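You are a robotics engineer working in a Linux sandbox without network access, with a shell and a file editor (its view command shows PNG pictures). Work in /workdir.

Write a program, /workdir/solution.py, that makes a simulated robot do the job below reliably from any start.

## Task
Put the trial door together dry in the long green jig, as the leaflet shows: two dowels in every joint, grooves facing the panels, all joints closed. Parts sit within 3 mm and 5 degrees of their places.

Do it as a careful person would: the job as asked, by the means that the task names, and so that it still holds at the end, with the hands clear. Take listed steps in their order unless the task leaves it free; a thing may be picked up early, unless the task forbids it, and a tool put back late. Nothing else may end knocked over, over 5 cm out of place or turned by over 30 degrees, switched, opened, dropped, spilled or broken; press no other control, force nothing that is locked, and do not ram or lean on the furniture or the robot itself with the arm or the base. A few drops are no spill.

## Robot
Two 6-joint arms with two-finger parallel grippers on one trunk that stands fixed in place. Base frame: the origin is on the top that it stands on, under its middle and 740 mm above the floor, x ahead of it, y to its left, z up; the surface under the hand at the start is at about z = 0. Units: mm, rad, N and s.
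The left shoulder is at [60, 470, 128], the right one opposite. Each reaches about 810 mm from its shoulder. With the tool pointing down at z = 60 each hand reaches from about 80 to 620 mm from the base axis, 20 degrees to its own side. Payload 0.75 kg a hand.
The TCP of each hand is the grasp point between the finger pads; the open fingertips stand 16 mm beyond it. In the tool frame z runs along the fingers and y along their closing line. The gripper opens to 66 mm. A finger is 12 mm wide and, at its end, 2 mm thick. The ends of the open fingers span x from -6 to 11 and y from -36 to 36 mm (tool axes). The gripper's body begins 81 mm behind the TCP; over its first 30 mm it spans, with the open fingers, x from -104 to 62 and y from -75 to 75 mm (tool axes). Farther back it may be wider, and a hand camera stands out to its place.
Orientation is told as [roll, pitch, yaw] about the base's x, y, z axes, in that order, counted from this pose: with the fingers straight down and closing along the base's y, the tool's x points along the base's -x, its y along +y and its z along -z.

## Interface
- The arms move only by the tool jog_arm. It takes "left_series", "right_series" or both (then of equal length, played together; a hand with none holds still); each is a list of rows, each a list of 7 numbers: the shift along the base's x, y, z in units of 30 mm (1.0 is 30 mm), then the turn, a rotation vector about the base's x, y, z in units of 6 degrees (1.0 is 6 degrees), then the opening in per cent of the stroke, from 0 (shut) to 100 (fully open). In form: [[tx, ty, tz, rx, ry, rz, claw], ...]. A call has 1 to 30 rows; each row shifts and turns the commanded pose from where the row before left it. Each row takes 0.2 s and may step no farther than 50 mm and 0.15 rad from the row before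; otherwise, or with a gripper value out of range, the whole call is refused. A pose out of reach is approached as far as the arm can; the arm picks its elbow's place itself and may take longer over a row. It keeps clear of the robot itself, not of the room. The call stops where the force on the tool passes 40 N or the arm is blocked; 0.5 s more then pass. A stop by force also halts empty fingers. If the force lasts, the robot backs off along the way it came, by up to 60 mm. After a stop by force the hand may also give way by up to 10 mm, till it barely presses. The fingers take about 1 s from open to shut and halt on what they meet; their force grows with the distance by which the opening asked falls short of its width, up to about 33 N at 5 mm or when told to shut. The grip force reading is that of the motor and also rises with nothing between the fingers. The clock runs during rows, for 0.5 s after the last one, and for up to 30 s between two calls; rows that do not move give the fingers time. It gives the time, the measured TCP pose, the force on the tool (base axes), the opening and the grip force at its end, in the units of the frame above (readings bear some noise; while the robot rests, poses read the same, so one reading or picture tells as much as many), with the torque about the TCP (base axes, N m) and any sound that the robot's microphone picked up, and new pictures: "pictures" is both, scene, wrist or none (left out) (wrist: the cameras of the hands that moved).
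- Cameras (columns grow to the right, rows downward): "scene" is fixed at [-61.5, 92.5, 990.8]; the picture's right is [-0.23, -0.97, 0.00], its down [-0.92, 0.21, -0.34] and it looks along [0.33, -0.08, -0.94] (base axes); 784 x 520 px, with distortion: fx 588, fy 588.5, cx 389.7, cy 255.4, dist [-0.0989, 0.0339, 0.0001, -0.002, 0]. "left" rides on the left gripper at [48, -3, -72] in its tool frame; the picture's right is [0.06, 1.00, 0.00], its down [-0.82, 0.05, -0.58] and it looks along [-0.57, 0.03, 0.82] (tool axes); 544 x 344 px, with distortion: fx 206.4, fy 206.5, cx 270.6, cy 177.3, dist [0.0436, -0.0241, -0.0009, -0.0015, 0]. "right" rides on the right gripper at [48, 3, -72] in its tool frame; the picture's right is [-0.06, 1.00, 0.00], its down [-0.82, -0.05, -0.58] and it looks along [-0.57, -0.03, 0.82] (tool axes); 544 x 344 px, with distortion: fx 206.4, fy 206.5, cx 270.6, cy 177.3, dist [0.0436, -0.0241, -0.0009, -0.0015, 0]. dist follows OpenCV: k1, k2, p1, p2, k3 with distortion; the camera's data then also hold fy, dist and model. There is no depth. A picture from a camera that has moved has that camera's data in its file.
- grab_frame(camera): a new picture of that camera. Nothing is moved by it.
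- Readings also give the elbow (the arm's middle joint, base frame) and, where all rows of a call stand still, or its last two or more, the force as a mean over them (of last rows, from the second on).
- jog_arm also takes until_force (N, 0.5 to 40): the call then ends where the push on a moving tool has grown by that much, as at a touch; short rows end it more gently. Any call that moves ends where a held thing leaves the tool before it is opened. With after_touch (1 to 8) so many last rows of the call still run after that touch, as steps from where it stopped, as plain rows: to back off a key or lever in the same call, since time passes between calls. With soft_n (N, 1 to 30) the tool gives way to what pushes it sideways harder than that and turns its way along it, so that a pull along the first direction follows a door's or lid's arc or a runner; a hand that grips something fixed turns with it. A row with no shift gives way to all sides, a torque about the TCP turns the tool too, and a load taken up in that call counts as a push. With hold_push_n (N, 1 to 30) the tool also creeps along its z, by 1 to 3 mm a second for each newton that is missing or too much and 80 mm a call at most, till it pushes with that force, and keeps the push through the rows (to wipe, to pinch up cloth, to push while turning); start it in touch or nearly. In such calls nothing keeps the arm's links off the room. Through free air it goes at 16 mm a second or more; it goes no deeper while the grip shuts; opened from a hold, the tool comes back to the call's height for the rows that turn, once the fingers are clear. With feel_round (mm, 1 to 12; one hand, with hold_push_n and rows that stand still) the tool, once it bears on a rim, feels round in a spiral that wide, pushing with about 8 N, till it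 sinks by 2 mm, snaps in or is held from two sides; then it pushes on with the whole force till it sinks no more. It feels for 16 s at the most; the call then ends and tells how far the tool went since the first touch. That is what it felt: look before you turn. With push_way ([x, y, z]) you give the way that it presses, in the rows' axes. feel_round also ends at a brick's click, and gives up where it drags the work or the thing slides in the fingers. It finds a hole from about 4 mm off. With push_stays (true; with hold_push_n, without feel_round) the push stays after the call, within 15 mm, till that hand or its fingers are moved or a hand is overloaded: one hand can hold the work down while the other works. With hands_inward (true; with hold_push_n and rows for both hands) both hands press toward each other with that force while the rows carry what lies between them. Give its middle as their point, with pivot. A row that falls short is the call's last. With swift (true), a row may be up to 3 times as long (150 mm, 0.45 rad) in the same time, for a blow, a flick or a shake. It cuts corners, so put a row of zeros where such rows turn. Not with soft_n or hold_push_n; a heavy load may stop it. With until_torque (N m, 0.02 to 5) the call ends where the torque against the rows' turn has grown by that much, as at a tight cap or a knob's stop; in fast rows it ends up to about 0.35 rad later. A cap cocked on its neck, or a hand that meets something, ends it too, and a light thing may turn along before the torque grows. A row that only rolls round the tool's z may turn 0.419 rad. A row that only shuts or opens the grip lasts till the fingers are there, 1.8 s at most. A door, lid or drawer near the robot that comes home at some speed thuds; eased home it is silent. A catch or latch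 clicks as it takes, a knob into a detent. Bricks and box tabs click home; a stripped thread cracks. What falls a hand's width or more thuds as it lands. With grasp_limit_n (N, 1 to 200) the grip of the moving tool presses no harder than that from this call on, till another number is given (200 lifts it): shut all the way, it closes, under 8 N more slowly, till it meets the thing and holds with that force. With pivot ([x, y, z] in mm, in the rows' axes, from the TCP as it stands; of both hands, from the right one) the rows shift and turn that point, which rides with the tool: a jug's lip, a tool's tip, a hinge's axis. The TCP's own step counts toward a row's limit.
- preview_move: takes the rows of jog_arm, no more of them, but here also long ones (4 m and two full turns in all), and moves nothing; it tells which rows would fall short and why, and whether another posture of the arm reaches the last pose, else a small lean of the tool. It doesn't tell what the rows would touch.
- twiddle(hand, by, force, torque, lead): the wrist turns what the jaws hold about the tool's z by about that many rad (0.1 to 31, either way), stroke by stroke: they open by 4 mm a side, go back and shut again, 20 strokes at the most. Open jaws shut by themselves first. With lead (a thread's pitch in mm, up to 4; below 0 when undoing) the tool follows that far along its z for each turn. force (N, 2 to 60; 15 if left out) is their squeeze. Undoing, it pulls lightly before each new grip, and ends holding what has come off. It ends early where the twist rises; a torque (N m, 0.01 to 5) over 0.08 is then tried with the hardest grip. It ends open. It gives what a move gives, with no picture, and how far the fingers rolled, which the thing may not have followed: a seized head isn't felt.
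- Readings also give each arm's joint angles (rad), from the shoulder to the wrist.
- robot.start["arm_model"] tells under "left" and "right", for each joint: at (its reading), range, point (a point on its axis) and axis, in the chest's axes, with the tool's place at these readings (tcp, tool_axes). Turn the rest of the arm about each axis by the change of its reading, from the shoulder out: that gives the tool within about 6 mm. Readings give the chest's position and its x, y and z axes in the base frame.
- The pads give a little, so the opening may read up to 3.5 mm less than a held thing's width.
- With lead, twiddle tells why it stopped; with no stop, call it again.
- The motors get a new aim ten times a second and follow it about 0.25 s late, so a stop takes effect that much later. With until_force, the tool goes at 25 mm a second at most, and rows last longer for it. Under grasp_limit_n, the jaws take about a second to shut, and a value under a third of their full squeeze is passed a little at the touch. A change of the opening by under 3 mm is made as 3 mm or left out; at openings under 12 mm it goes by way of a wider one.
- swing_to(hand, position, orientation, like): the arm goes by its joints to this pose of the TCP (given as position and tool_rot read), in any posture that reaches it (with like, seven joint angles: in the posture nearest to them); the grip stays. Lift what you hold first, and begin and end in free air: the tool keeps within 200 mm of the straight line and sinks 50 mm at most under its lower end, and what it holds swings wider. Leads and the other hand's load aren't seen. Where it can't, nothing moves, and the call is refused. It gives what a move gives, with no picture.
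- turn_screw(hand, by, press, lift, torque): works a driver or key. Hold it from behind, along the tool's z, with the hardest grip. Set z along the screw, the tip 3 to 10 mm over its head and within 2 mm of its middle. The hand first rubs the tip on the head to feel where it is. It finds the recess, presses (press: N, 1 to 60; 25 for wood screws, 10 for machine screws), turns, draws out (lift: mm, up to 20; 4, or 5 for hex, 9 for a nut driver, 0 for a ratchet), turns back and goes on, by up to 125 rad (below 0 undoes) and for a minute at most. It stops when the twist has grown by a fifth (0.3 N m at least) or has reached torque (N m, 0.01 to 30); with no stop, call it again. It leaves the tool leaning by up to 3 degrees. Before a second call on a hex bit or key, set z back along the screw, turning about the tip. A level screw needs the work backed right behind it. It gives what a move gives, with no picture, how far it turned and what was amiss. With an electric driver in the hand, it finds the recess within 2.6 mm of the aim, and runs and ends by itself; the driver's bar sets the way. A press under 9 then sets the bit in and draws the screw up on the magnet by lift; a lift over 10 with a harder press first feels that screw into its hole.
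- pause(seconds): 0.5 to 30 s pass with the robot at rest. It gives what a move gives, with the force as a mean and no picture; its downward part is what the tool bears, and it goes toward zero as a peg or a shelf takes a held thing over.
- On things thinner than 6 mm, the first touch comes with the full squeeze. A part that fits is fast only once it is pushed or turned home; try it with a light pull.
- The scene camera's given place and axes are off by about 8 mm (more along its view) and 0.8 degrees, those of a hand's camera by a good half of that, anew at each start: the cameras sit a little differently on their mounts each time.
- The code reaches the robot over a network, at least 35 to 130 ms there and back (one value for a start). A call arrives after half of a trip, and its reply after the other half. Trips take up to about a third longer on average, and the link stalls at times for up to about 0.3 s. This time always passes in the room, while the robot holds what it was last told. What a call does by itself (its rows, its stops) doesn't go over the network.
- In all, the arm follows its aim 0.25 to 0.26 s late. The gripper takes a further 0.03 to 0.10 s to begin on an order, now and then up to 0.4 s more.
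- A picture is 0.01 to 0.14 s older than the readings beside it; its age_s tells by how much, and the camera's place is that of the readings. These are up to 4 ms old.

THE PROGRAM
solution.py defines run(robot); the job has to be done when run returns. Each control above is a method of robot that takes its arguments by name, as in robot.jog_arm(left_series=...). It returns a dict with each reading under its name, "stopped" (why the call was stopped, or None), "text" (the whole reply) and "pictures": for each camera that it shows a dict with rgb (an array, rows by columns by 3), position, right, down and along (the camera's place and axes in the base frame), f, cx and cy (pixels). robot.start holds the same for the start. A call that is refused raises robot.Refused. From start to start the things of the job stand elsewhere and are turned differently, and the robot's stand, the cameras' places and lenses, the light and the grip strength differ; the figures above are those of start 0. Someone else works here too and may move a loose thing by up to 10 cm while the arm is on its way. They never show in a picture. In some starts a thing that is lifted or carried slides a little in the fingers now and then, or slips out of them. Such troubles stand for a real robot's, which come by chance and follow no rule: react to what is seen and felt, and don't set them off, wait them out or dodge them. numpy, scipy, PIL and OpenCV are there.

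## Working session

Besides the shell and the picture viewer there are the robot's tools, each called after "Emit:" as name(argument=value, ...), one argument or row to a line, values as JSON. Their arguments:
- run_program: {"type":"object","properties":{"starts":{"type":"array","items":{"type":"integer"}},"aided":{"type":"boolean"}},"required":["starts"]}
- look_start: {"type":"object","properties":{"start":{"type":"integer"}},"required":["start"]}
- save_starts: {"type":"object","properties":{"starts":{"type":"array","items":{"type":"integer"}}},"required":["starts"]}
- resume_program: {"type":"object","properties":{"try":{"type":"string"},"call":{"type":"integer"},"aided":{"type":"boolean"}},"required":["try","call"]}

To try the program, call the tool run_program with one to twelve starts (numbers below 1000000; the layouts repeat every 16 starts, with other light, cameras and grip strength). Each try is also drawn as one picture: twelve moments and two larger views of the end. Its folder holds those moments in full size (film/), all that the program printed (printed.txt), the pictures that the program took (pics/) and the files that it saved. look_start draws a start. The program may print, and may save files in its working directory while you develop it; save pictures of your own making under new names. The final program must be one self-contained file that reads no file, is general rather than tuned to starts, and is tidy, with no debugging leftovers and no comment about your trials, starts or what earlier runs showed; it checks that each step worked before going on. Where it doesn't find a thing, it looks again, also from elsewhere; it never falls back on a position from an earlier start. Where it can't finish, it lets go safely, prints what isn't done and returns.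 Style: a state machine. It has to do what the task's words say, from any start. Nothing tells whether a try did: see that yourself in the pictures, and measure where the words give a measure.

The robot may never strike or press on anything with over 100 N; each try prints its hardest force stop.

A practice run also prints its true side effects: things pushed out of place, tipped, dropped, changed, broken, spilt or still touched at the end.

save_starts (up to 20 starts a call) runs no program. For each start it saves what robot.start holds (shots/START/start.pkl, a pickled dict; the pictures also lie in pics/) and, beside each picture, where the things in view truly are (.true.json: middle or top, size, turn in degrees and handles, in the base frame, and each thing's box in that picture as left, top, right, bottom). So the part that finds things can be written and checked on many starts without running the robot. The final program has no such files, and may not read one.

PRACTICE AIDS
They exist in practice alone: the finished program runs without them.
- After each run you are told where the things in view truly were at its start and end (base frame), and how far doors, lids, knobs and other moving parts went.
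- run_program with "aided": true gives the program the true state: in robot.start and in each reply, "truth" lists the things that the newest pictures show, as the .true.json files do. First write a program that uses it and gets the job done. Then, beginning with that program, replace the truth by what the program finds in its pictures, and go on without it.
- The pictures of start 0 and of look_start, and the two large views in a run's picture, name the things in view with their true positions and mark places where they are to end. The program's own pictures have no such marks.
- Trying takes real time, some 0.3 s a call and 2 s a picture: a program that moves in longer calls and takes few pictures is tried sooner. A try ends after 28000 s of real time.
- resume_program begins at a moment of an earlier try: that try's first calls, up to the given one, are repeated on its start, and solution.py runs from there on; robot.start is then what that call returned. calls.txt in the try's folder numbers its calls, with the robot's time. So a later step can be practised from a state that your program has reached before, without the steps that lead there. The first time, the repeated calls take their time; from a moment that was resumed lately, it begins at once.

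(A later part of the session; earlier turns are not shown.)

```bash
cd /workdir && sed -n 400,800p src/f_job.py
```

```text
                if source is not sources[0]:
                    world.turn_about(self.part)
                self.source, self.hand, piece.hand = source, hand, hand
                return "reach"
        raise Trouble("there is no way to grip the part")

    def reach(self):
        """Brings the open hand over the part and looks at it from close by."""
        rig, world, hand, part, grip = self.rig, self.world, self.hand, self.part, self.piece.grip
        self.make_way(hand, [raised(world.place(part) @ grip, up) for up in (0, 60)] + [self.hover(APPROACH) @ grip])
        rig.arms[hand].opening = part.shape.size[0] + 16
        rig.travel(hand, raised(world.place(part) @ grip, 45))
        play = {DOWEL: (0.01, 0.01, 0.01, 1e-4, 1e-4, 0), PANEL: (0.5, 0.3, 0.3, 0.001, 0.004, 0.004)}
        share = track(world, self.look([hand]), part, play.get(part.shape, (0.3, 0.3, 0.05, 3e-4, 0.001, 0.002)))
        log('  look part', round(share, 2)); save(self)
        if share < 0.55 and part.shape is not DOWEL:
            raise Trouble("the part is not where it was")
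        return "grasp"

    def grasp(self):
        self.source = self.world.place(self.part)
        self.close_on(self.source)
        return "hoist"

    def hoist(self):
        """Lifts the part straight out of its holder, and clear of the leaflet."""
        rig, hand = self.rig, self.hand
        start, space = self.world.tool(hand), Space(rig, hand)
        for up in range(55, 200, 15):
            if space.gaps(raised(start, up))[:len(FIXTURES)].min() > 10 or space.room(raised(start, up + 15)) < -100:
                break
        rig.go(hand, raised(start, 36), step=6)
        rig.go(hand, raised(start, up))
        self.look_at_load(2, alone=True)
        log('  held', up, fd(difference(self.piece.grip @ self.part.place.value, np.eye(4))))
        return "carry"

    def carry(self):
        """Takes the part to the door, and the other hand to where it can watch."""
        poses = [self.tool_for(self.hover(APPROACH)), self.tool_for(self.seat())]
        self.make_way(self.hand, poses)
        self.rig.travel(self.hand, poses[0])
        self.rig.relax(self.hand)
        sight = -140 * SIDE[self.hand] * Y if self.piece.shape is UPPER_RAIL else self.lip() / 2
        self.watch(OTHER[self.hand], apply(self.hover(0), sight), poses)
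        self.look_at_load(2)
        log('  held', fd(difference(self.piece.grip @ self.part.place.value, np.eye(4))))
        return "slide" if self.piece.sideways else "poise"

    def slide(self):
        """Slides the part's lower end onto its neighbour; as the hand goes on, the upper end follows."""
        rig, hand, lip = self.rig, self.hand, self.lip()
        lifted, top = pose(SLIDE_HEIGHT[self.piece.shape] * Z), lip + 150 * Z

        def check_lip():
            self.look_at_load(3)
            log('  slid', fd(self.miss(self.seat() @ lifted, lip)), fd(self.miss(self.seat() @ lifted, top))[:2], rig.force(hand))
            if self.miss(self.seat(), lip)[:3] @ self.seat()[:3, 1] * self.piece.sideways > 2:
                raise Trouble("the panel does not find the groove")

        self.settle(lambda: self.hover(5), lip, (0.9, 1.5))
        path = rig.line(hand, [self.tool_for(self.hover(-9))], step=0.25)
        rig.sweep(hand, path, self.in_tool(lip), (min(2.2 + self.visits["slide"], 5.5), 0), pace=0.5)
        log('  slid blind', fd(self.miss(self.seat() @ lifted, lip)), rig.force(hand))
        check_lip()
        goal = self.seat() @ lifted @ turn(0.6 * X * rotvec(inv(self.seat()) @ self.world.place(self.part)), top)
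        rig.sweep(hand, rig.line(hand, [self.tool_for(goal @ pose(unit(lip)))], step=0.7), self.in_tool(top), (1, 0))
        check_lip()
        if self.piece.shape is not PANEL:
            return "poise"
        path = rig.line(hand, [self.tool_for(raised(self.seat(), GROOVE_DEEP + 5))], step=1.5)
        rig.sweep(hand, path, self.in_tool())
        return "poise"

    def poise(self):
        """Aims the part at its seat."""
        leeways = {LOWER_RAIL: (0.8, 0.8), UPPER_RAIL: (0.4, 0.6), PANEL: (0.9, 2.0), DOWEL: (0.4, 0.4)}
        self.settle(self.poised, 0 * Z, leeways.get(self.piece.shape, (0.5, 0.5)))
        return "lower"

    def lower(self):
        """Lowers the part onto the door, and bears on it and rocks it there to make it enter."""
        rig, hand, piece = self.rig, self.hand, self.piece
        rig.sweep(hand, rig.sink(hand, self.in_tool(), self.height() - piece.entry + 3), self.in_tool())
        log('  lower', fd(self.miss(self.seat())), rig.force(hand))
        self.misses.append(self.miss(self.mouth())[[0, 1, 5]] * (1, 1, piece.shape.size[1] / 2))
        for sway, force in (((), 6), ((1.2, 1.2, DEG * (piece.shape is UPPER_RAIL)), 4.5)):
            rig.sweep(hand, rig.sink(hand, self.in_tool(), 0.5), self.in_tool(), sway, force)
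            log('  lower', sway, fd(self.miss(self.seat())), rig.force(hand))
            if self.height() < piece.entry - 1.8:
                return "thread" if piece.shape is UPPER_RAIL else "push"
        raise Trouble("the part does not enter")

    def thread(self):
        """Moves the top rail to and fro along the door as it sinks, so that each pair of dowels meets its bores."""
        rig, hand, share = self.rig, self.hand, np.linspace(0, 1, 113)[1:]
        swings = np.sin(16 * np.pi * share) * np.interp(share, (0, 0.15, 0.7, 1), (2, 5.5, 5.5, 1))
        heights = self.height() + 1.5 - 9 * share**2
        goals = [self.tool_for(self.seat() @ pose((0, y, z))) for y, z in zip(swings, heights)]
        rig.follow({hand: rig.line(hand, goals)})
        log('  threaded', fd(self.miss(self.seat())), rig.force(hand))
        rig.relax(hand)
        self.look_at_load(3)
        log('  seen', fd(self.miss(self.seat())))
        if not -3 < self.height() < self.piece.entry - 1.5:
            raise Trouble("the part does not enter")
        return "release"

    def push(self):
        """Pushes the part on till it sits or its dowels bite, and sees that it has not just slid in the fingers."""
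        rig, hand, shape = self.rig, self.hand, self.piece.shape
        if shape is DOWEL:
            rig.sweep(hand, rig.sink(hand, FINGERTIP, 0.5), FINGERTIP, (), 8)
            rig.relax(hand)
            return "release"
        for _ in range(4 if shape is LOWER_RAIL else 1):
            before = self.height()
            if before < 2:
                break
            path = rig.line(hand, [self.tool_for(raised(self.seat(), max(before - 4, 0)))], step=1)
            rig.sweep(hand, path, FINGERTIP, (0, 1 if shape is PANEL else 2), 3 if shape is PANEL else 7)
            log('  pushed', fd(self.miss(self.seat())), fd(self.miss(self.seat(), self.pinch()))[:2], rig.force(hand))
            if self.height() > before - 1:
                break
        rig.relax(hand)
        self.look_at_load(3)
        log('  seen', fd(self.miss(self.seat())))
        if not -3 < self.height() < self.piece.entry - 1:
            raise Trouble("the part does not enter")
        if shape in UPRIGHTS:
            goal = raised(self.seat(), self.height())
            self.nudge(lambda: goal, self.pinch(), (1, 1, 3, 0.05, 0.05, 0.05))
        return "release"

    def release(self):
        rig, hand, piece = self.rig, self.hand, self.piece
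        self.lodge(self.height())
        rig.jaws(hand, piece.shape.size[0] + 14)
        rig.go(hand, raised(self.world.tool(hand), 20 if piece.shape is DOWEL else 34), step=10)
        return "press" if (piece.shape, piece.support.shape) == (DOWEL, LOWER_RAIL) else "check"

    def press(self):
        """Presses the part home: the top rail with both palms, any other part with the fingertips."""
        touches = self.straddle() if self.piece.shape is UPPER_RAIL else [self.touch()]
        peek(self)
        try:
            self.bear_on(touches)
        finally:
            self.lift_off(touches)
        self.lodge(0)
        return "check"

    def lodge(self, height):
        """Takes the part to stand in the door at about this height over its seat."""
        piece = self.piece
        spread = SEATED_PLAY[piece.shape] + np.array([0, 0, 2, 0.005, 0.003, 0]) * (piece.shape is not DOWEL)
        self.world.put(self.part, piece.support.body, raised(piece.seat, max(height, 0)), spread)
        piece.body = self.part

    def overhead(self, hand):
        """The steepest pose in which a hand has its fingertips just over the seated part."""
        top = apply(raised(self.seat(), self.height() + 4), self.piece.shape.size[2] * Z)
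        poses = [pose(top, pointing(-90 * SIDE[hand], tilt)) @ pose(-FINGERTIP) for tilt in range(0, 60, 3)]
        return next((T for T in poses if inverse(hand, T)[2] > 50 * DEG), poses[-1])

    def astride(self, hand, away=0.0):
        """The pose in which a hand's palm lies on an end of the top rail, or is so far away from that end."""
        side, axes = SIDE[hand], self.seat()[:3, :3]
        top = apply(self.world.place(self.part), (0, (RAIL_LONG / 2 + away) * side, RAIL_HIGH + away / 8))
        return pose(top, axes @ pointing(-90 * side, 3 + away / 3)) @ pose(-PALM)

    def attend(self):
        """Brings the hand that reaches it most steeply over the seated part, and has the other watch."""
        rig, shape = self.rig, self.piece.shape
        goals = {hand: self.overhead(hand) for hand in ([self.hand] if shape is DOWEL else SIDE)}
        self.hand = hand = min(goals, key=lambda hand: np.arccos(-goals[hand][2, 2]) + 10 * DEG * (hand != self.hand))
        if span(self.world.tool(hand), goals[hand]) > 45:
            poses = [raised(goals[hand], up) for up in (20, -25)]
            self.make_way(hand, poses)
            rig.arms[hand].opening = shape.size[0] + 20
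            rig.travel(hand, poses[0])
            self.watch(OTHER[hand], apply(self.plumb(), shape.size[2] / 2 * Z), poses)
            self.look_at_door()

    def touch(self):
        """Sets the fingertips on the part; they stand apart where the door would rock away."""
        self.attend()
        rig, world, hand, piece = self.rig, self.world, self.hand, self.piece
        dowel, spot, axes = piece.shape is DOWEL, piece.shape.size[2] * Z, self.overhead(hand)[:3, :3]
        top = apply(raised(self.seat(), self.height()) if dowel else world.place(self.part), spot)
        opening, edge = (7.0, 5.0) if not dowel else (0.0, 3.5) if piece.support.shape is LOWER_RAIL else (1.5, 4.2)
        tip = FINGERTIP + X * min(-30 * axes[2, 0], edge)
        rig.jaws(hand, opening)
        way = rig.effects(hand, tip)[:3, 1]
        rig.bring(hand, pose(top + 4 * way / way[2], axes) @ pose(-tip), tip, (0.6, 0.8 if dowel else 1.5, 1.5))
        rig.follow({hand: rig.sink(hand, tip, (apply(world.tool(hand), tip) - top)[2])})
        log('  touch', hand, round(tip[0], 1), rig.width(hand), apply(world.tool(hand), tip) - top)
        return Touch(rig, hand, tip, apply(self.seat(), spot)[2], self.miss(self.seat(), spot)[:2] * (not dowel))

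    def straddle(self):
        """Lays both palms on the top rail.  The fingers flank the stiles, which keeps the open joints from buckling."""
        rig, world = self.rig, self.world
        for hand in SIDE:
            rig.arms[hand].opening = 66.0
            rig.travel(hand, self.astride(hand, 85))
        self.look(SIDE, self.neighbours())
        rig.follow({hand: rig.line(hand, [raised(self.astride(hand, away), 7) for away in (30, 0)], 10) for hand in SIDE})
        for hand in SIDE:
            rig.jaws(hand, THICK + 1)
        peek(self)
        rig.follow({hand: rig.line(hand, [self.astride(hand)], 2) for hand in SIDE})
        log('  touch', 'both', *[(apply(world.tool(h) - self.astride(h), PALM), rig.force(h)) for h in SIDE])
        home = self.seat() @ inv(world.place(self.part))
        return [Palm(rig, hand, home @ self.astride(hand)) for hand in SIDE]

    def bear_on(self, touches):
        """Presses harder and harder, swaying so that no dowel jams, till the part sinks no more near its seat."""
        shape, force, hardest = self.piece.shape, 10, min(25 + 3 * self.visits["press"], 31)
        sway = (0.8, 1.1) if shape is DOWEL else (0, 1.6)
        enough, rounds, creep = (25, 30, 0.2) if shape is UPPER_RAIL else (16, 20, 0.4)
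        heights = np.array([touch.off()[2] for touch in touches])
        for _ in range(rounds):
            before, eased = heights, 3 * np.clip(heights.max() - heights - 2.5, 0, 2)
            try:
                self.rig.drive({touch.hand: touch.stroke(sway, force - less) for touch, less in zip(touches, eased)})
            except Trouble:
                hardest = force - 3
            heights = np.array([touch.off()[2] for touch in touches])
            log('  press', force, np.round(sway, 2), *[(t.hand[0] + ' %s %s') % (t.off(), self.rig.force(t.hand).round()) for t in touches]); peek(self)
            if heights.min() < -3.5 or (heights - before).max() > 4:
                raise Trouble("the fingers have come off the part")
            low, sunk = heights.max() < 3.2, (before - heights).max()
            if low and sunk < creep and force >= min(enough, hardest):
                return
            if force < enough if low else sunk < 4:
                force += 4 if force < 18 else 3
            force = min(force, hardest)
            if shape is UPPER_RAIL:
                sway = (0, 1.6 if low or sunk > 0.7 else min(sway[1] + 0.4, 3.6))
        raise Trouble("the part does not go home")

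    def lift_off(self, touches):
        """Eases the press and takes the fingertips off the part without dragging or pulling it."""
        rig, height = self.rig, np.mean([touch.off()[2] for touch in touches])
        if -3.5 < height < self.height() + 4:
            rig.drive({touch.hand: touch.stroke((), 5) for touch in touches})
            self.lodge(height - 1)
        for touch in touches:
            rig.relax(touch.hand)
            log('  left at', touch.off(), rig.width(touch.hand))
            if touch.tip is PALM:
                rig.jaws(touch.hand, 66.0)
            elif rig.width(touch.hand) > rig.arms[touch.hand].opening + 1:
                rig.jaws(touch.hand, self.piece.shape.size[0] + 4)
        rig.follow({touch.hand: rig.sink(touch.hand, touch.tip, -8) for touch in touches})
        for touch in touches:
            clear = raised(self.world.tool(touch.hand), 12 + max(self.height() - height, 0))
            rig.go(touch.hand, self.astride(touch.hand, 85) if touch.tip is PALM else clear, step=8)

    def revisit(self):
        """Brings both hands back to a piece that is already in the door."""
        if self.piece.shape is not UPPER_RAIL:
            self.attend()
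        return "check"

    def check(self):
        """Measures how the part sits, and ticks the piece off if it is home and plumb."""
        piece, shape = self.piece, self.piece.shape
        in_rail = (shape, piece.support.shape) == (DOWEL, LOWER_RAIL)
        if shape is UPPER_RAIL:
            for hand in (self.hand, OTHER[self.hand]):
                self.watch(hand, apply(self.seat(), 140 * SIDE[hand] * Y), [])
        share = 1 if in_rail else self.look_at_door()
        off = self.miss(self.seat(), shape.size[2] * Z)
        log('  RESULT', piece.name, fd(off), round(share, 2), round(self.lean(), 1))
        if (share < 0.4 and shape is not DOWEL) or off[2] < -3.5:
            raise Trouble("the part is not seen in its place")
        if abs(self.lean()) > 8:
            self.trouble = "the door has tipped in the jig"
            return "straighten"
        if off[2] + abs(off[3]) * shape.size[1] / 2 > (3 if shape is PANEL else 1.8):
            self.trouble = "the part is not home"
            if shape in (LOWER_RAIL, PANEL) or (in_rail and abs(off[2] - 10.3) < 1.3):
                raise Trouble(self.trouble)
            return "press"
        if shape in (*UPRIGHTS, UPPER_RAIL) and max(abs(off[:2])) > 1.5 + 0.5 * self.visits["press"]:
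            self.trouble = "the part leans"
            return "press"
        self.done.append(self.todo.pop(0))
        self.visits, self.misses = Counter(), []
        rail = self.done[0]
        rail.seat[1, 3] = rail.body.place.value[1, 3]
        for seated in self.done:
            self.world.put(seated.body, seated.support.body, seated.seat.copy(), SEATED_PLAY[seated.shape])
        return "choose"

    def straighten(self):
        """Rights a door that has tipped in the jig, by shutting the fingers where its top belongs."""
        self.grip_top()
        return "release"

    # -- states that mend

    def lift(self):
        """Lifts the part just off the door, to be aimed anew."""
        self.rig.relax(self.hand)
        self.rig.go(self.hand, raised(self.world.tool(self.hand), self.piece.entry + 6 - self.height()), step=3)
        self.look_at_load(3)
        return "back_off" if self.visits["lift"] % 8 == 0 else "poise"

    def back_off(self):
        """Takes the part off the door the way it came."""
        tool, goal = self.world.tool(self.hand), self.tool_for(self.hover(APPROACH))
        self.rig.go(self.hand, raised(tool, goal[2, 3] - tool[2, 3]), goal, step=4)
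        return "carry"

    def regrip(self):
        """Takes hold again of a part that sits amiss."""
        self.grip_top()
        return "lift"

    def let_go(self):
        """Opens the hand and draws it back."""
        rig, world, hand, piece = self.rig, self.world, self.hand, self.piece
        if piece.body and self.holding():
            return "release"
        rig.jaws(hand, piece.shape.size[0] + 20)
        rig.go(hand, raised(world.tool(hand), 90 if piece.body and piece.shape is UPPER_RAIL else 45), step=10)
        return "revisit" if piece.body else "search"

    def search(self):
        """Looks for the part anew, from more and more places; a dowel is found by its rack."""
        rig, world, shape, pictures, found = self.rig, self.world, self.piece.shape, [], []
        hole = (inv(world.place(self.rack)) @ self.source)[:3, 3]
        if self.part in world.bodies:
            world.bodies.remove(self.part)
        self.part = self.piece.body = None
        for outlooks in ((0, 1), (2, 6)):
            for hand in SIDE:
                for T in [self.outlooks(hand)[k] for k in outlooks] + [HOME[hand]]:
                    if Space(rig, hand, opening=66.0).room(T) > 20:
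                        rig.arms[hand].opening = 66.0
                        rig.travel(hand, T)
                        pictures.append(rig.picture(hand))
            pictures.append(rig.picture("scene"))
            if shape is not DOWEL:
                found = find_standing(world, pictures, [shape])
            elif track(world, pictures, self.rack, (0.5, 0.2, 0.1, 1e-4, 1e-4, 0.002)) > 0.5:
                found = [world.add(DOWEL, pose(hole), RACKED_PLAY, self.rack)]
            rig.take(rig.reply)
            if found:
                if shape is STILE and world.place(found[0])[:3, 1] @ self.source[:3, 1] < 0:
                    world.turn_about(found[0])
                return "choose"
        raise Trouble("the part cannot be found")

    # -- states that end

    def give_up(self):
        """Takes a part that is still in the hand back to where it came from."""
        rig, hand = self.rig, self.hand
        if self.holding() and not self.piece.body:
            goal = self.tool_for(self.source)
            rig.go(hand, raised(self.world.tool(hand), 20), step=5)
            self.make_way(hand, [goal, raised(goal, 60)])
            rig.travel(hand, raised(goal, 50))
            rig.bring(hand, raised(goal, 36), self.in_tool(), (0.6, 0.6, 2))
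            rig.go(hand, raised(goal, 1), step=3)
        return "withdraw"

    def withdraw(self):
        if self.holding():
            self.world.put(self.part, None, self.world.place(self.part), UNSURE)
            self.rig.jaws(self.hand, self.part.shape.size[0] + 16)
            self.rig.go(self.hand, raised(self.world.tool(self.hand), 45), step=10)
        return "retire"

    def retire(self):
        for hand in SIDE:
            self.rig.travel(hand, HOME[hand])
        return "report"

    def report(self):
        if self.done and not self.todo:
            print("The door is together.")
        else:
            print("Not done:", ", ".join(piece.name for piece in self.todo) or "the whole door", f"({self.trouble})")


def run(robot):
    Job(robot).run()
```

```bash
cd /workdir && cat src/d_find.py
```

```text
# ---------------------------------------------------------------------------- finding things

CELL = 3.0
BENCH_GRID = np.stack(np.meshgrid(np.arange(30, 660, CELL), np.arange(-500, 500, CELL), 0, indexing="ij"), -1)[:, :, 0]
UNSURE = (4, 4, 3, 0.01, 0.015, 0.04)


def paint_map(world, picture, paint):
    """How much each pixel has the colour of a paint, judged against the colour of the bench."""
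    spots = picture.pixels(apply(inv(world.camera(picture)[0]), BENCH_GRID[:150:5, ::5]))
    shown = picture.shows(spots)
    if shown.sum() < 20:
        return None
    colour = (picture.tones[1] - np.median(sample(picture.tones[1], spots)[shown], 0))[..., 1:]
    wanted = (tone(COLOURS[paint]) - tone(COLOURS[BENCH]))[1:]
    strength = np.clip(colour @ wanted / (wanted @ wanted) * 2.5 - 0.4, 0, 1)
    return np.float32(strength * np.clip((unit(colour) @ unit(wanted) - 0.86) / 0.08, 0, 1))


def footprints(world, pictures, shape, heights, count):
    """The likeliest places on the bench for a block of a shape's paint and footprint that fills these heights."""
    size, (total, views) = shape.footprint, np.zeros((2,) + BENCH_GRID.shape[:2], np.float32)
    for picture in pictures:
        view, painted = inv(world.camera(picture)[0]), paint_map(world, picture, shape.paint)
        if painted is None:
            continue
        known = picture.cover(0 * painted, [apply(view @ world.place(b), b.shape.corners) for b in world.bodies])
        for height in heights:
            spots = picture.pixels(apply(view, BENCH_GRID + height * Z))
            shown = picture.shows(spots) * (1 - sample(known, spots))
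            total += shown * np.log(0.1 + sample(painted, spots))
            views += shown
    filled = np.exp((total + 0.3 * np.log(0.3)) / (views + 0.3))
    reach = int((norm(size) / 2 + 18) / CELL)
    around = np.moveaxis(np.mgrid[-reach:reach + 1, -reach:reach + 1], 0, -1) * CELL
    best, angles = np.zeros((2,) + filled.shape)
    for angle in np.arange(0, np.pi, 2 * CELL / max(size)):
        outside = (np.abs(around @ rot(Z * angle)[:2, :2]) - np.divide(size, 2)).max(-1)
        inner, ring = np.clip(0.5 - outside / CELL, 0, 1), (outside > 3) & (outside < 15)
        score = cv2.filter2D(filled, -1, np.float32(inner / inner.sum() - 1.2 * ring / ring.sum()))
        angles[score > best] = angle
        best = np.maximum(best, score)
    places = []
    while len(places) < count and best.max() > 0.02:
        cell = np.unravel_index(best.argmax(), best.shape)
        places.append(pose(BENCH_GRID[cell], rot(Z * angles[cell])))
        best[(np.abs(apply(inv(places[-1]), BENCH_GRID)[..., :2]) < np.divide(size, 2) + 15).all(-1)] = 0
    return places


def find_standing(world, pictures, shapes, count=1, spread=UNSURE):
    """Adds up to so many things of like shapes to the world, those that the pictures bear out best."""
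    _, long, high = shapes[0].size
    foot, veiled = (0, 0) if shapes[0] in (JIG, RACK) else (HOLDER_FLOOR, min(HOLDER_TOP, 0.53 * high))

    def fit(shape, place, doubt):
        body = world.add(shape, place, doubt)
        body.veiled = veiled
        sizes = [len(world.outline(picture, body)[0]) * world.random.uniform(0.3, 1) for picture in pictures]
        agreement(world, [pictures[k] for k in np.argsort(sizes)[::-1]], body)
        return body

    heights = np.linspace(max(veiled, 0.4 * high), foot + high - 3, 3)
    guesses = footprints(world, pictures, shapes[0], heights, count + 5)
    before, fits, found = world.state(), [], []
    for guess, shape, twist in product(guesses, shapes, (0, 8, -8)):
        body = fit(shape, guess @ pose(foot * Z, rot(Z * twist / long)), spread)
        place = world.place(body)
        if abs(place[2, 3] - foot) < 9 and place[2, 2] > np.cos(4 * DEG):
            fits.append((agreement(world, pictures, body, need=np.inf), shape, place))
        world.restore(before)
    for score, shape, place in sorted(fits, key=lambda fit: -fit[0]):
        vacant = all(b.shape.distance(apply(inv(world.place(b)) @ place, high / 2 * Z)) > 8 for b in world.bodies)
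        if vacant and score > 0.45: log('   fit', shape.size, fmt(place), int(score * 100))
        if vacant and score > (0.62 if long == RAIL_LONG else 0.5) and len(found) < count:
            found.append(fit(shape, place, np.multiply(spread, 0.25)))
    return found


def agreement(world, pictures, body, need=0.5, floor=20):
    """The share of a body's outline that the pictures show, marked down if little of it is in view."""
    shares, counts = np.array([world.observe(picture, body, need) for picture in pictures]).T
    return shares @ counts / (counts.sum() + floor)


def calibrate(world, pictures, bodies):
    """Fits fixed things to the pictures of one camera, in several orders because a first fit may mislead."""
    def fit(first):
        for picture, body in product(pictures[first:] + pictures[:first], bodies):
            world.observe(picture, body)
        return np.mean([agreement(world, pictures, body, need=np.inf) for body in bodies])

    return world.best_of(fit, range(5))


def track(world, pictures, body, spread, about=(0, 0, 0), steady=False):
    """Fits a body that has likely moved by a spread about a point of it; unless it is steady, maybe much farther."""
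    def fit(scale):
        world.loosen(body, np.multiply(spread, abs(scale)), about)
        share = agreement(world, pictures[::np.sign(scale)], body, floor=1)
        return share - caution * np.log(abs(scale)), share, scale

    caution = 0.08 if body.shape is DOWEL else 0.03  # a dowel is easily taken for the next one
    _, share, scale = world.best_of(fit, (1,) if steady else (1, 5, -5, 25, -25))
    if scale != 1: log('    wider', body.shape.size[1], scale, round(share, 2))
    return share


def shade(world, pictures, body, points, beside):
    """How bright points of a body are against those to either side of them, in the view where they are darkest."""
    ratios = [1.0]
    for picture, slip in product(pictures, (-0.3, 0, 0.3)):
        camera = world.camera(picture)[0]
        seen = apply(world.view(picture, body)[0], np.array(points) + np.outer(slip + np.array([0, 1, -1]), beside)[:, None])
        spots = picture.pixels(seen)
        clear = world.cast(camera[:3, 3], seen[0] @ camera[:3, :3].T)[0] > 1 - 8 / seen[0, :, 2]
        clear &= picture.shows(spots).all(0) & (norm(spots[1] - spots[2], axis=1) > 4)
        if clear.sum() >= 2:
            light = sample(picture.sharp, spots)[:, clear].mean((1, 2)) + 5
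            ratios.append(light[0] / light[1:].min())
    return min(ratios)
```

```bash
cd /workdir && cat dev/lq dev/lr; dev/lq 041_start44 480 640 | cut -c1-150 | head -150
```

```text
#!/bin/bash
# lq run from to: terse log
/workdir/dev/lr $1 $2 $3 130 | grep -v ' fit \|lead\|nudge\| grip\| look\|width\| watch\|## [cglprs][ahroeul][aeilorswc]' 
#!/bin/bash
# lr run from to [width]: log lines between two calls
grep -v 'CHECKPOINT $' /workdir/runs/$1/log.txt | sed 's/np.float64//g; s/CHECKPOINT/##/; s/  */ /g' | awk -v a=$2 -v b=$3 -F'[][]' '/^\[[0-9]+\]/{n=$2} n>=a && n<=b' | cut -c1-${4:-170}
[487] wider 42.0 -25 0.58
[487] wider 118.0 5 0.82
[487] align [-0.15 1.87 0.36 1.9 -0.19 0.04]
[491] align [ 0.29 0.52 0.51 1.15 -0.45 0.02]
[494] align [ 0.24 0.45 0.83 1.02 -0.15 -0.31]
[495] lower [ 1.06 1.34 8.24 1.41 -0.34 -0.38] [ -7.19 -14.24 -1.43]
[496] lower () [ 0.92 0.96 4.02 1.14 -0.18 -0.48] [-2.16 -4.08 5.05]
[497] lower (1.2, 1.2, 0.0) [ 1.32 3.27 1.38 1.42 -0.05 -0.6 ] [ 5.24 7.58 13.87]
[500] seen [ 0.64 1.48 1.53 1.19 0.04 -0.5 ]
[504] wider 118.0 -25 0.94
[504] RESULT left panel [ 0.81 -2.44 1.11 1.21 0.15 -0.17] 0.94 0.8
[511] ## hoist muntin t=1119
[514] held 55 [-0.57 -0.06 0.43 0.1 0.23 0.09]
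[521] held [-0.61 -0.04 0.29 0.2 0.26 0.03]
[524] align [ 0.28 0.28 -0.25 0.51 0.37 -0.38]
[527] slid blind [-0.61 1.38 2.53 3.22 -0.04 -0.35] [ 5.2 -9.83 2.39]
[529] wider 118.0 -5 0.92
[529] slid [-0.48 0.07 2.7 2.61 -0.06 -0.39] [-0.65 -6.76] [ 5.2 -9.83 2.39]
[532] wider 118.0 25 0.92
[532] slid [-1.48 1.65 2.47 0.76 -0.05 -0.39] [-1.63 -0.33] [ 1.52 -4.76 -0.5 ]
[542] wider 42.0 -5 0.86
[542] align [-1.13 2.53 1.57 1.62 0.06 0.1 ]
[552] wider 42.0 -5 0.86
[552] align [-0.83 2.59 1.76 1.56 -0.06 -0.26]
[562] wider 42.0 -5 0.86
[562] align [-0.04 2.29 1.95 1.43 0.17 -0.04]
[572] wider 42.0 -5 0.86
[572] align [-0.84 2.54 1.81 1.5 0.48 -0.57]
[582] wider 42.0 -5 0.87
[582] align [ 0.51 2.29 1.61 1.44 -0.01 0.74]
[583] lower [ 1.27 1.48 20.69 1.34 0.11 0.74] [-1.89 3.96 3.32]
[584] lower () [ 1.15 1.15 20.71 1.26 0.19 0.77] [-3.57 5.64 6.99]
[585] lower (1.2, 1.2, 0.0) [ 2.33 -0.74 20.49 1.15 0.4 1.06] [0.36 0.91 9.95]
[585] TROUBLE lower the part does not enter
[585] ## lift muntin t=1253
[589] wider 118.0 5 0.78
[597] wider 118.0 25 0.84
[597] align [ 0.22 1.26 0. 0.52 -0.07 -0.61]
[601] wider 118.0 5 0.85
[601] align [-0.43 0.29 0. 0.61 -0.14 -0.21]
[602] lower [-1.24 -0.85 20.56 0.28 -0.3 -0.38] [-2.07 1.14 2.03]
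[603] lower () [-1.27 -0.93 19.98 0.27 -0.28 -0.29] [ 0.64 -0.35 8.01]
[604] lower (1.2, 1.2, 0.0) [-2.02 -0.96 20.06 0.28 -0.1 -0.33] [-3.76 4.67 3.51]
[604] TROUBLE lower the part does not enter
[604] ## lift muntin t=1282
[608] wider 118.0 5 0.81
[618] wider 118.0 25 0.83
[618] align [ 0.94 0.61 -0.87 0.14 0.28 -0.5 ]
[628] align [ 0.91 0.58 -0.8 0.08 0.28 -0.51]
[638] align [ 0.86 0.62 -0.8 0.06 0.29 -0.51]
```

```bash
cd /workdir && dev/lq 041_start44 640 1300 | grep -v wider | cut -c1-110 | head -120; dev/lr 041_start44 532 556 120 | grep -v 'look\|##'
```

```text
[648] align [ 0.83 0.65 -0.72 0.04 0.3 -0.51]
[658] align [ 0.8 0.62 -0.72 0. 0.31 -0.52]
[659] lower [ 0.05 -1.45 20.29 -0.19 0.23 -0.66] [-1.92 1.29 1.96]
[660] lower () [ 0.04 -1.93 20.34 -0.28 0.25 -0.65] [-2.41 4.19 6.49]
[661] lower (1.2, 1.2, 0.0) [ 1.02 -2.29 20.1 -0.29 0.35 -0.36] [ 1.69 -0.84 10.19]
[661] TROUBLE lower the part does not enter
[661] ## lift muntin t=1357
[672] align [ 0.37 0.11 -1.45 0.12 -0.02 -0.4 ]
[673] lower [-0.03 -0.7 20.16 -0.11 -0.18 -0.48] [-2.6 2.6 1.86]
[674] lower () [-0.01 -1.16 20.04 -0.31 0.02 -0.61] [-1.55 1.86 7.53]
[675] lower (1.2, 1.2, 0.0) [ 0.11 -1.55 19.76 -0.38 0.11 -0.43] [-2.96 2.9 4.85]
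[675] TROUBLE lower the part does not enter
[675] ## lift muntin t=1380
[689] align [ 0.49 -0.67 -1.1 0.04 0.17 -1.03]
[699] align [-0.62 -0.17 -2.32 -0.03 0.16 -0.88]
[702] align [ 0.46 -0.3 -1.1 -0.4 0.11 -0.86]
[703] lower [ 0.56 -0.77 20.16 -0.55 0.18 -0.86] [-3.28 1.44 1.4 ]
[704] lower () [ 1.08 -1.47 19.71 -0.56 0.46 -0.8 ] [-4.26 6.12 4.91]
[705] lower (1.2, 1.2, 0.0) [ 1.22 -1.94 19.56 -0.56 0.73 -0.57] [-3.28 4.52 2.77]
[705] TROUBLE lower the part does not enter
[705] ## lift muntin t=1421
[719] align [ 0.17 -0.82 -0.42 -0.35 0.4 -0.89]
[723] align [ 0.03 -0.98 -0.57 -0.44 0.52 0.09]
[726] align [ 0.41 -0.85 -0.43 -0.38 -0.04 0.18]
[729] align [ 0.35 -0.74 -0.62 -0.54 -0.13 -0.24]
[730] lower [-0.6 -2.11 19.72 -0.97 -0.08 -0.28] [-2.11 2.74 3.56]
[731] lower () [-0.6 -2.11 19.72 -0.97 -0.08 -0.28] [-1.03 2.71 8.47]
[732] lower (1.2, 1.2, 0.0) [-0.57 -2.48 19.58 -1.05 0.11 -0.18] [-0.99 1.72 6.3 ]
[732] TROUBLE lower the part does not enter
[732] ## lift muntin t=1457
[739] align [ 0.48 -1.27 -0.07 -0.11 0.42 0.48]
[749] align [ 0.8 -1.7 0.44 -0.33 -0.05 -0.12]
[752] align [-0.09 -1.79 0. -0.56 -0.02 -0.36]
[756] align [ 0.37 -1.6 0. -0.73 -0.1 0.63]
[763] align [-0.06 -2.59 0. -0.91 0.17 0.3 ]
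[763] TROUBLE poise the part cannot be brought into line
[763] ## back_off muntin t=1491
[768] held [-0.63 5.13 0.63 2.02 0.27 -0.31]
[774] align [ 0.48 -0.12 -0.89 -0.19 -0.12 -0.31]
[776] slid blind [ 0.26 3.04 4.28 3.16 -0.32 -0.23] [ 3.86 -8.96 3.25]
[778] slid [ 0.76 0.13 4.67 2.16 -0.45 -0.34] [-0.45 -5.53] [ 3.86 -8.96 3.25]
[781] slid [-2.16 0.82 4.18 -0.08 0.03 -0.01] [-2.08 1.02] [ 0.57 -3.81 -1.18]
[789] align [-0.63 0.59 0. 0.65 0.58 -0.52]
[796] align [ 0.01 1.11 1.12 0.37 0.19 -0.08]
[802] align [ 0.73 -1.05 0. 0.49 0.19 0.09]
[808] align [-0.29 -0.07 1.09 -0.19 -0.02 -0.68]
[809] lower [-0.56 -0.09 19.75 -0.11 0.03 -0.82] [-2.99 3.92 2.46]
[810] lower () [-0.15 -0.17 19.57 -0. 0.09 -0.68] [-4.25 6.57 4.65]
[811] lower (1.2, 1.2, 0.0) [ 0.06 -0.14 19.38 0.2 0.15 -0.7 ] [ 3.18 -3.27 12.44]
[811] TROUBLE lower the part does not enter
[811] ## lift muntin t=1574
[819] align [-0.43 -2.03 -1.14 -0.55 0.24 -0.72]
[823] align [ 0.22 -2.01 0. -0.48 -0.48 0.98]
[827] align [ 0.35 -0.66 -0.61 -0.48 -0.38 0.64]
[828] lower [ 0.07 0.49 19.45 -0.49 -0.42 0.62] [-2.53 3.45 0.49]
[829] lower () [-0.02 0.41 19.37 -0.49 -0.41 0.62] [-0.2 0.59 7.61]
[830] lower (1.2, 1.2, 0.0) [-0.02 0.26 18.79 -0.34 -0.29 0.58] [-4.25 5.31 2.48]
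[830] TROUBLE lower the part does not enter
[830] ## lift muntin t=1602
[834] ## back_off muntin t=1605
[839] held [-0.69 1.35 0.78 0.66 0.28 -0.31]
[842] align [-0.22 3.81 0.54 1.48 0.27 0.28]
[846] align [ 0.03 4.22 -0.43 1.44 -0.18 0. ]
[853] align [ 0.11 4.13 -1.36 1.73 0.58 0.04]
[862] align [ 0.73 3.4 -0.21 0.8 0.05 -0.6 ]
[868] align [ 0.3 3.17 -0.06 1.04 -0.03 -0.31]
[868] TROUBLE slide the part cannot be brought into line
[868] ## back_off muntin t=1649
[873] held [-1.01 21.4 1.88 7.65 0.41 -0.33]
[876] align [-0.19 3.82 1.02 1.68 0.11 0.21]
[879] align [-0.36 3.92 1.02 1.48 0.08 -0.02]
[882] align [ 0.34 4.06 0.75 1.61 -0.22 0.5 ]
[886] align [ 0.2 3.84 1.26 1.12 -0.06 -0.15]
[893] align [ 0.83 4.01 0.69 1.56 0.31 -0.13]
[893] TROUBLE slide the part cannot be brought into line
[893] ## back_off muntin t=1678
[898] held [-0.73 44.51 6.24 15.88 0.34 -0.38]
[901] align [-0.03 2.39 1.17 0.91 0.1 0.12]
[904] align [-0.55 2.28 0.23 1.26 0.47 -0.59]
[907] align [0.21 1.19 1.91 0.55 0.16 1.03]
[910] slid blind [-2.56 3.3 3.79 3.06 -0.02 0.09] [ 3.13 -6.38 0.97]
[912] slid [-2.44 -2.05 3.78 1.11 -0.11 -0.02] [-2.72 -4.97] [ 3.13 -6.38 0.97]
[912] TROUBLE slide the panel does not find the groove
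[912] ## back_off muntin t=1710
[917] held [-0.43 53.46 9.02 19.12 0.24 -0.4 ]
[922] align [-0.36 6.05 2.04 2.39 0.04 0.66]
[925] align [-0.18 6.11 2.43 2.22 -0.12 0.23]
[928] align [-0.69 5.81 2.29 1.92 -0.12 -0.05]
[932] align [ 0.18 5.31 0.86 2.4 0.44 -0.66]
[936] align [-0.28 4.65 0.13 1.89 0.32 -0.31]
[936] TROUBLE slide the part cannot be brought into line
[936] ## back_off muntin t=1740
[941] held [-0.33 85.88 23.85 31.33 0.29 -0.53]
[945] align [-1.25 4.7 1.74 2.01 -0.19 -0.32]
[949] align [ 0.21 3.22 -0.72 1.46 0.03 0.04]
[953] align [ 0.34 2.79 -0.34 1.18 0.05 -0.12]
[958] align [-0.4 3.4 -0.59 1.27 0.55 -0.69]
[961] align [-0.49 3.49 -0.04 1.12 0.29 -0.49]
[961] TROUBLE slide the part cannot be brought into line
[961] ## back_off muntin t=1768
[962] ## give_up muntin t=1771
[969] ## withdraw muntin t=1795
[971] ## retire muntin t=1799
[975] ## report muntin t=1818
[975] real 2421.2230036258698
[532] wider 118.0 25 0.92
[532] slid [-1.48 1.65 2.47 0.76 -0.05 -0.39] [-1.63 -0.33] [ 1.52 -4.76 -0.5 ]
[533] nudge [ 0.73 -2.25 2.96 0.11 -0.51 -0.57]
[534] nudge [-0.63 -1.71 3.4 0.09 -0.19 0.12]
[535] nudge [-0.96 -1.78 1.49 0.23 0. 0.14]
[536] nudge [-0.96 -1.78 1.51 0.23 0.01 0.26]
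[537] nudge [-0.89 -1.68 1.49 0.23 0. 0.12]
[538] nudge [-0.88 -1.71 1.49 0.23 0.01 0.15]
[539] nudge [-0.88 -1.71 1.49 0.23 0.01 0.15]
[540] nudge [-0.88 -1.71 1.49 0.23 0.01 0.15]
[542] wider 42.0 -5 0.86
[542] align [-1.13 2.53 1.57 1.62 0.06 0.1 ]
[543] nudge [ 0.24 -1.53 1.89 0.11 -0.18 0.04]
[544] nudge [-0.32 -2.01 1.75 0. -0.19 -0.36]
[545] nudge [-0.65 -1.99 1.61 0.01 -0.1 -0.27]
[546] nudge [-0.62 -1.98 1.61 0.01 -0.09 -0.22]
[547] nudge [-0.62 -1.98 1.61 0.01 -0.09 -0.22]
[548] nudge [-0.67 -2. 1.63 0.01 -0.09 -0.2 ]
[549] nudge [-0.59 -1.99 1.62 0.01 -0.09 -0.2 ]
[550] nudge [-0.59 -1.99 1.62 0.01 -0.09 -0.2 ]
[552] wider 42.0 -5 0.86
[552] align [-0.83 2.59 1.76 1.56 -0.06 -0.26]
[553] nudge [-0.72 -1.34 1.84 0.09 0.15 -0.07]
[554] nudge [-0.85 -1.82 1.57 0.04 0.33 0.56]
[555] nudge [ 0.26 -2.09 1.7 -0.1 0.15 -0. ]
[556] nudge [-0.07 -2.07 1.62 -0.1 0.22 -0.02]
```

```bash
cd /workdir && cat dev/sh.py; cat dev/z.py | head -40; python3 dev/sh.py 041_start44 3 1.0 503 504 528 531 541 542
```

```text
"""sh.py run cols scale call... : overlays of the world as it stood after each picture (call suffixed r = raw)"""
exec(open('/workdir/dev/dbg.py').read()); exec(open('/workdir/dev/x0.py').read())
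r=Run(sys.argv[1]); ims=[]; sc=float(sys.argv[3])
for a in sys.argv[4:]:
    a,*c=a.split(':'); n=max(r.pics(0,int(a.rstrip('r')))); p=r.pic(n)
    if a.endswith('r'): im=cv2.resize(p.rgb,None,fx=sc,fy=sc,interpolation=cv2.INTER_CUBIC)
    else:
        s=r.state(n); w=getattr(s,'w',None) or s.world; w.mask(p); im=overlay(w,p,sc)
    if c: c=list(map(int,c[0].split(','))); im=crop(im,c[:2],c[2:],sc)
    ims.append(label(im,n))
sheet(ims,int(sys.argv[2]))
"""z.py cols scale half run:call[o][@z] ...: crops round the present seat (o = overlay)"""
exec(open('/workdir/dev/dbg.py').read())
ims=[]; sc=float(sys.argv[2]); half=int(sys.argv[3]); R={}
for a in sys.argv[4:]:
    if ':' in a: name,a=a.split(':')
    a,*z=a.split('@'); r=R.setdefault(name,None) or Run(name); R[name]=r
    n=max(r.pics(0,int(a.rstrip('o')))); j=r.state(n); w=j.world; p=r.pic(n,w)
    im=overlay(w,p,sc) if a.endswith('o') else cv2.resize(p.rgb,None,fx=sc,fy=sc,interpolation=cv2.INTER_CUBIC)
    cam=w.camera(p)[0]; pt=np.array([0,0,float(z[0]) if z else 25.])+j.lip()
    c=p.pixels(apply(inv(cam)@j.seat(),pt)); im=crop(im,c,(half,half),sc)
    if cam[2,1]>0: im=im[::-1,::-1]
    ims.append(label(im,name[-2:]+':'+str(n)))
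sheet(ims,int(sys.argv[1]))
```

View /workdir/pics/a.png

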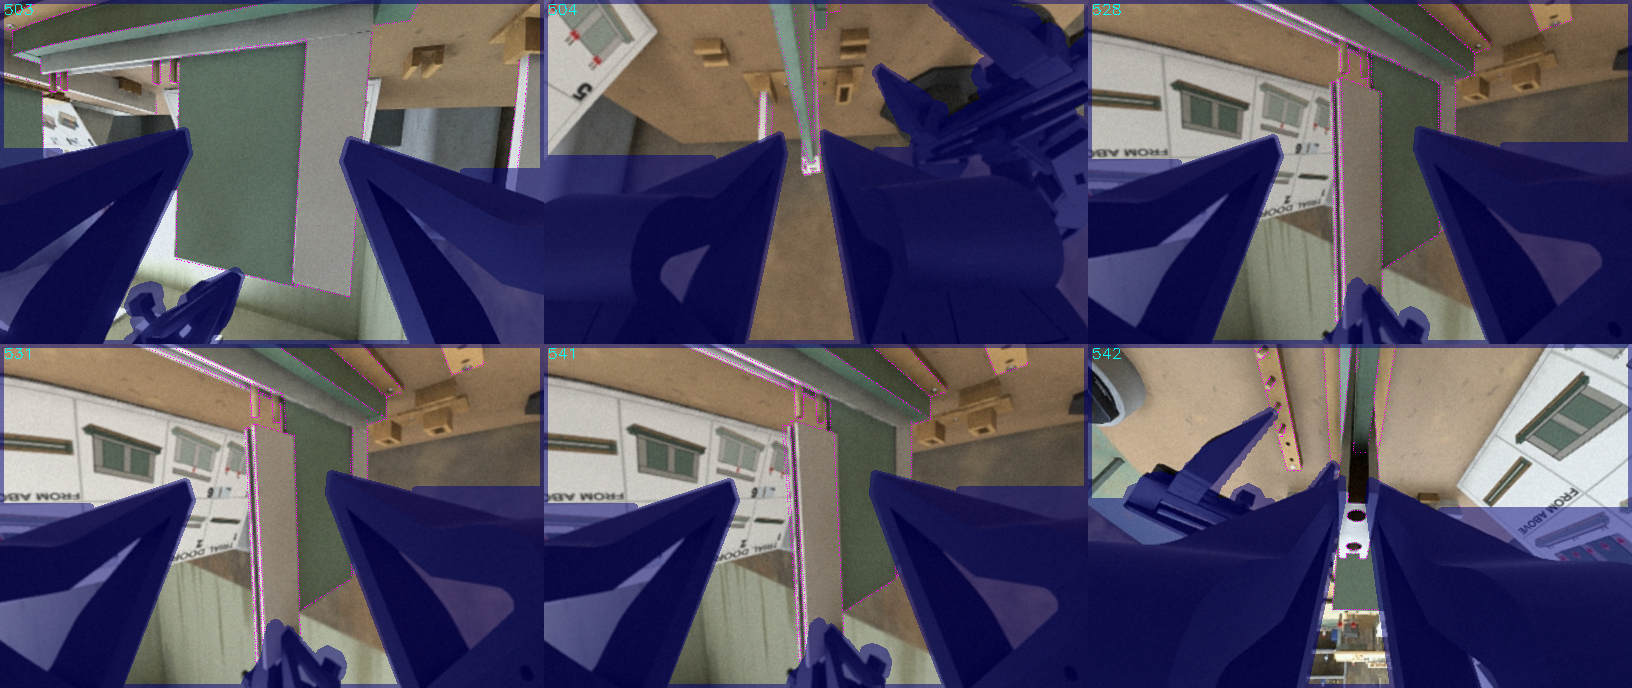

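```bash
cd /workdir && dev/lq 041_start44 400 487 | cut -c1-130 | tail -50; cat dev/ylean.py; python3 dev/ylean.py 041_start44 | head -30
```

```text
[400] press 18 [0.8 1.1] r [0.78 0.93 1.54] [ 0. -1. 23.]
[402] left at [0.47 0.77 1.42] 0.0
[404] RESULT dowel under the right stile [0. 0. 0. 0. 0. 0.] 1 0.3
[410] ## hoist left stile t=897
[413] held 55 [ 1.97 -1.09 -0.56 -0.33 -0.72 0.05]
[418] held [ 1.65 -1.02 -0.45 -0.3 -0.62 -0.03]
[422] align [0.41 0.56 0. 0.27 0.01 0.01]
[423] lower [ 0.97 -0.15 17.64 0.35 0.07 0.02] [ 1.22 -1.53 6.16]
[424] lower () [ 0.12 -0.09 15.96 0.47 0.31 -0.02] [-1.15 1.29 4.37]
[425] pushed [-1.51 2.86 13.43 -0.07 0. 0.14] [-1.51 3.05] [-0.91 0.35 0.85]
[428] seen [-1.15 -0.81 14.37 -1.39 -0.13 0.15]
[434] wider 42.0 -5 0.89
[434] RESULT left stile [-4.8 1.8 13.32 -0.66 -1.65 -0.19] 0.89 -4.7
[438] touch left 3.0 5.9 [-0.1 0.41 0.26]
[439] press 10 [0. 1.6] l [-2.66 0.69 9.51] [-1. 2. 6.]
[440] press 10 [0. 1.6] l [-1.42 0.89 4.67] [-3. 5. 4.]
[441] press 10 [0. 1.6] l [-0.95 0.05 0.33] [-3. 3. 4.]
[442] press 14 [0. 1.6] l [0.18 0.24 0.07] [-1. 2. 14.]
[443] press 18 [0. 1.6] l [-0.04 -0.27 -0. ] [ 0. 0. 19.]
[445] left at [-0.25 0.63 0.2 ] 5.9
[449] RESULT left stile [-0.38 -1.41 -0.59 0.42 -0.13 0.11] 0.95 -0.2
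[454] ## hoist left panel t=999
[457] held 55 [-1.03 -3.78 2.62 -0.77 0.37 -0.54]
[464] held [-1.11 -3.08 2.86 -0.45 0.37 -0.34]
[468] align [ 0.98 0.67 0.31 0.51 -0.48 0.17]
[471] slid blind [ 0.71 2.62 -0.08 3.21 0.16 -0.38] [ -8.33 -15.64 -7.68]
[473] wider 42.0 25 0.82
[473] wider 118.0 -5 0.8
[473] slid [ 0.34 -0.19 -1.29 2.69 0.13 -0.36] [ 0.67 -7.23] [ -8.33 -15.64 -7.68]
[476] wider 42.0 -25 0.93
[476] slid [-0.59 2.2 -6.25 0.42 0.13 0.08] [-0.25 1.1 ] [-0.85 -2.73 -2.6 ]
[487] wider 42.0 -25 0.58
[487] wider 118.0 5 0.82
[487] align [-0.15 1.87 0.36 1.9 -0.19 0.04]
"""ylean.py run: refits the uprights near the work freely at every look; prints their tops' offsets"""
exec(open('/workdir/dev/dbg.py').read())
def log(*a): pass
r=Run(sys.argv[1]); P=set(r.pics()); last=None
for n in sorted(r.ck):
    if n not in P or n-1 not in P: continue
    j=r.state(n); w=j.world
    if j.piece is None or j.piece.shape in (LOWER_RAIL,): continue
    key=(j.piece.name,len(j.done),j.state)
    if j.state in ('poise','lower','slide') and key[:2]==(last or ())[:2] and j.state!='lower': continue
    last=key
    ups=[p for p in j.done+[j.piece] if p.shape in UPRIGHTS and p.body and (p is j.piece or p.body in j.neighbours())]
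    if not ups: continue
    pics=[r.pic(k,w) for k in (n-1,n)]; out=''
    for h in SIDE:
        for e,s in zip(w.errors[h][1:],(w.DRIFT,w.JITTER)): e.value=e.value*0; w.fade(e,0.0,np.diag(s**2))
    for p in dict.fromkeys(ups): w.put(p.body,p.support.body,p.body.place.value,(0.3,0.7,0.3,0.015,0.015,0.01))
    agreement(w,pics,j.jig); agreement(w,pics,j.rack)
    for p in dict.fromkeys(ups):
        s=agreement(w,pics[::-1],p.body); T=inv(w.place(j.done[0].body))@w.place(p.body)
        A=adjoint(pose(-180*Z)); sd=np.sqrt(np.diag(A@w.cov[p.body.place.rows,p.body.place.rows]@A.T))
        out+=' | %s top %s (%.1f %.1f) foot y %.1f s%.2f'%(p.name[:6],apply(T-p.seat,180*Z).round(1),sd[0],sd[1],(T-p.seat)[1,3],s)
    print(n,j.state[:5],j.piece.name[-22:],'rail y %.1f'%j.done[0].body.place.value[1,3],out,flush=True)
434 press left stile rail y 0.0  | left s top [-4.9  1.9 13.4] (0.3 0.3) foot y -0.5 s0.87
449 reach left panel rail y -0.4  | left s top [-0.3 -1.2 -0.1] (0.3 0.5) foot y -0.3 s0.91
494 lower left panel rail y 0.3  | left s top [-1.8  0.   0.6] (0.5 0.3) foot y 0.3 s0.86
500 relea left panel rail y 0.4  | left s top [-0.4  0.2  0.5] (0.5 0.3) foot y 0.4 s0.87
```

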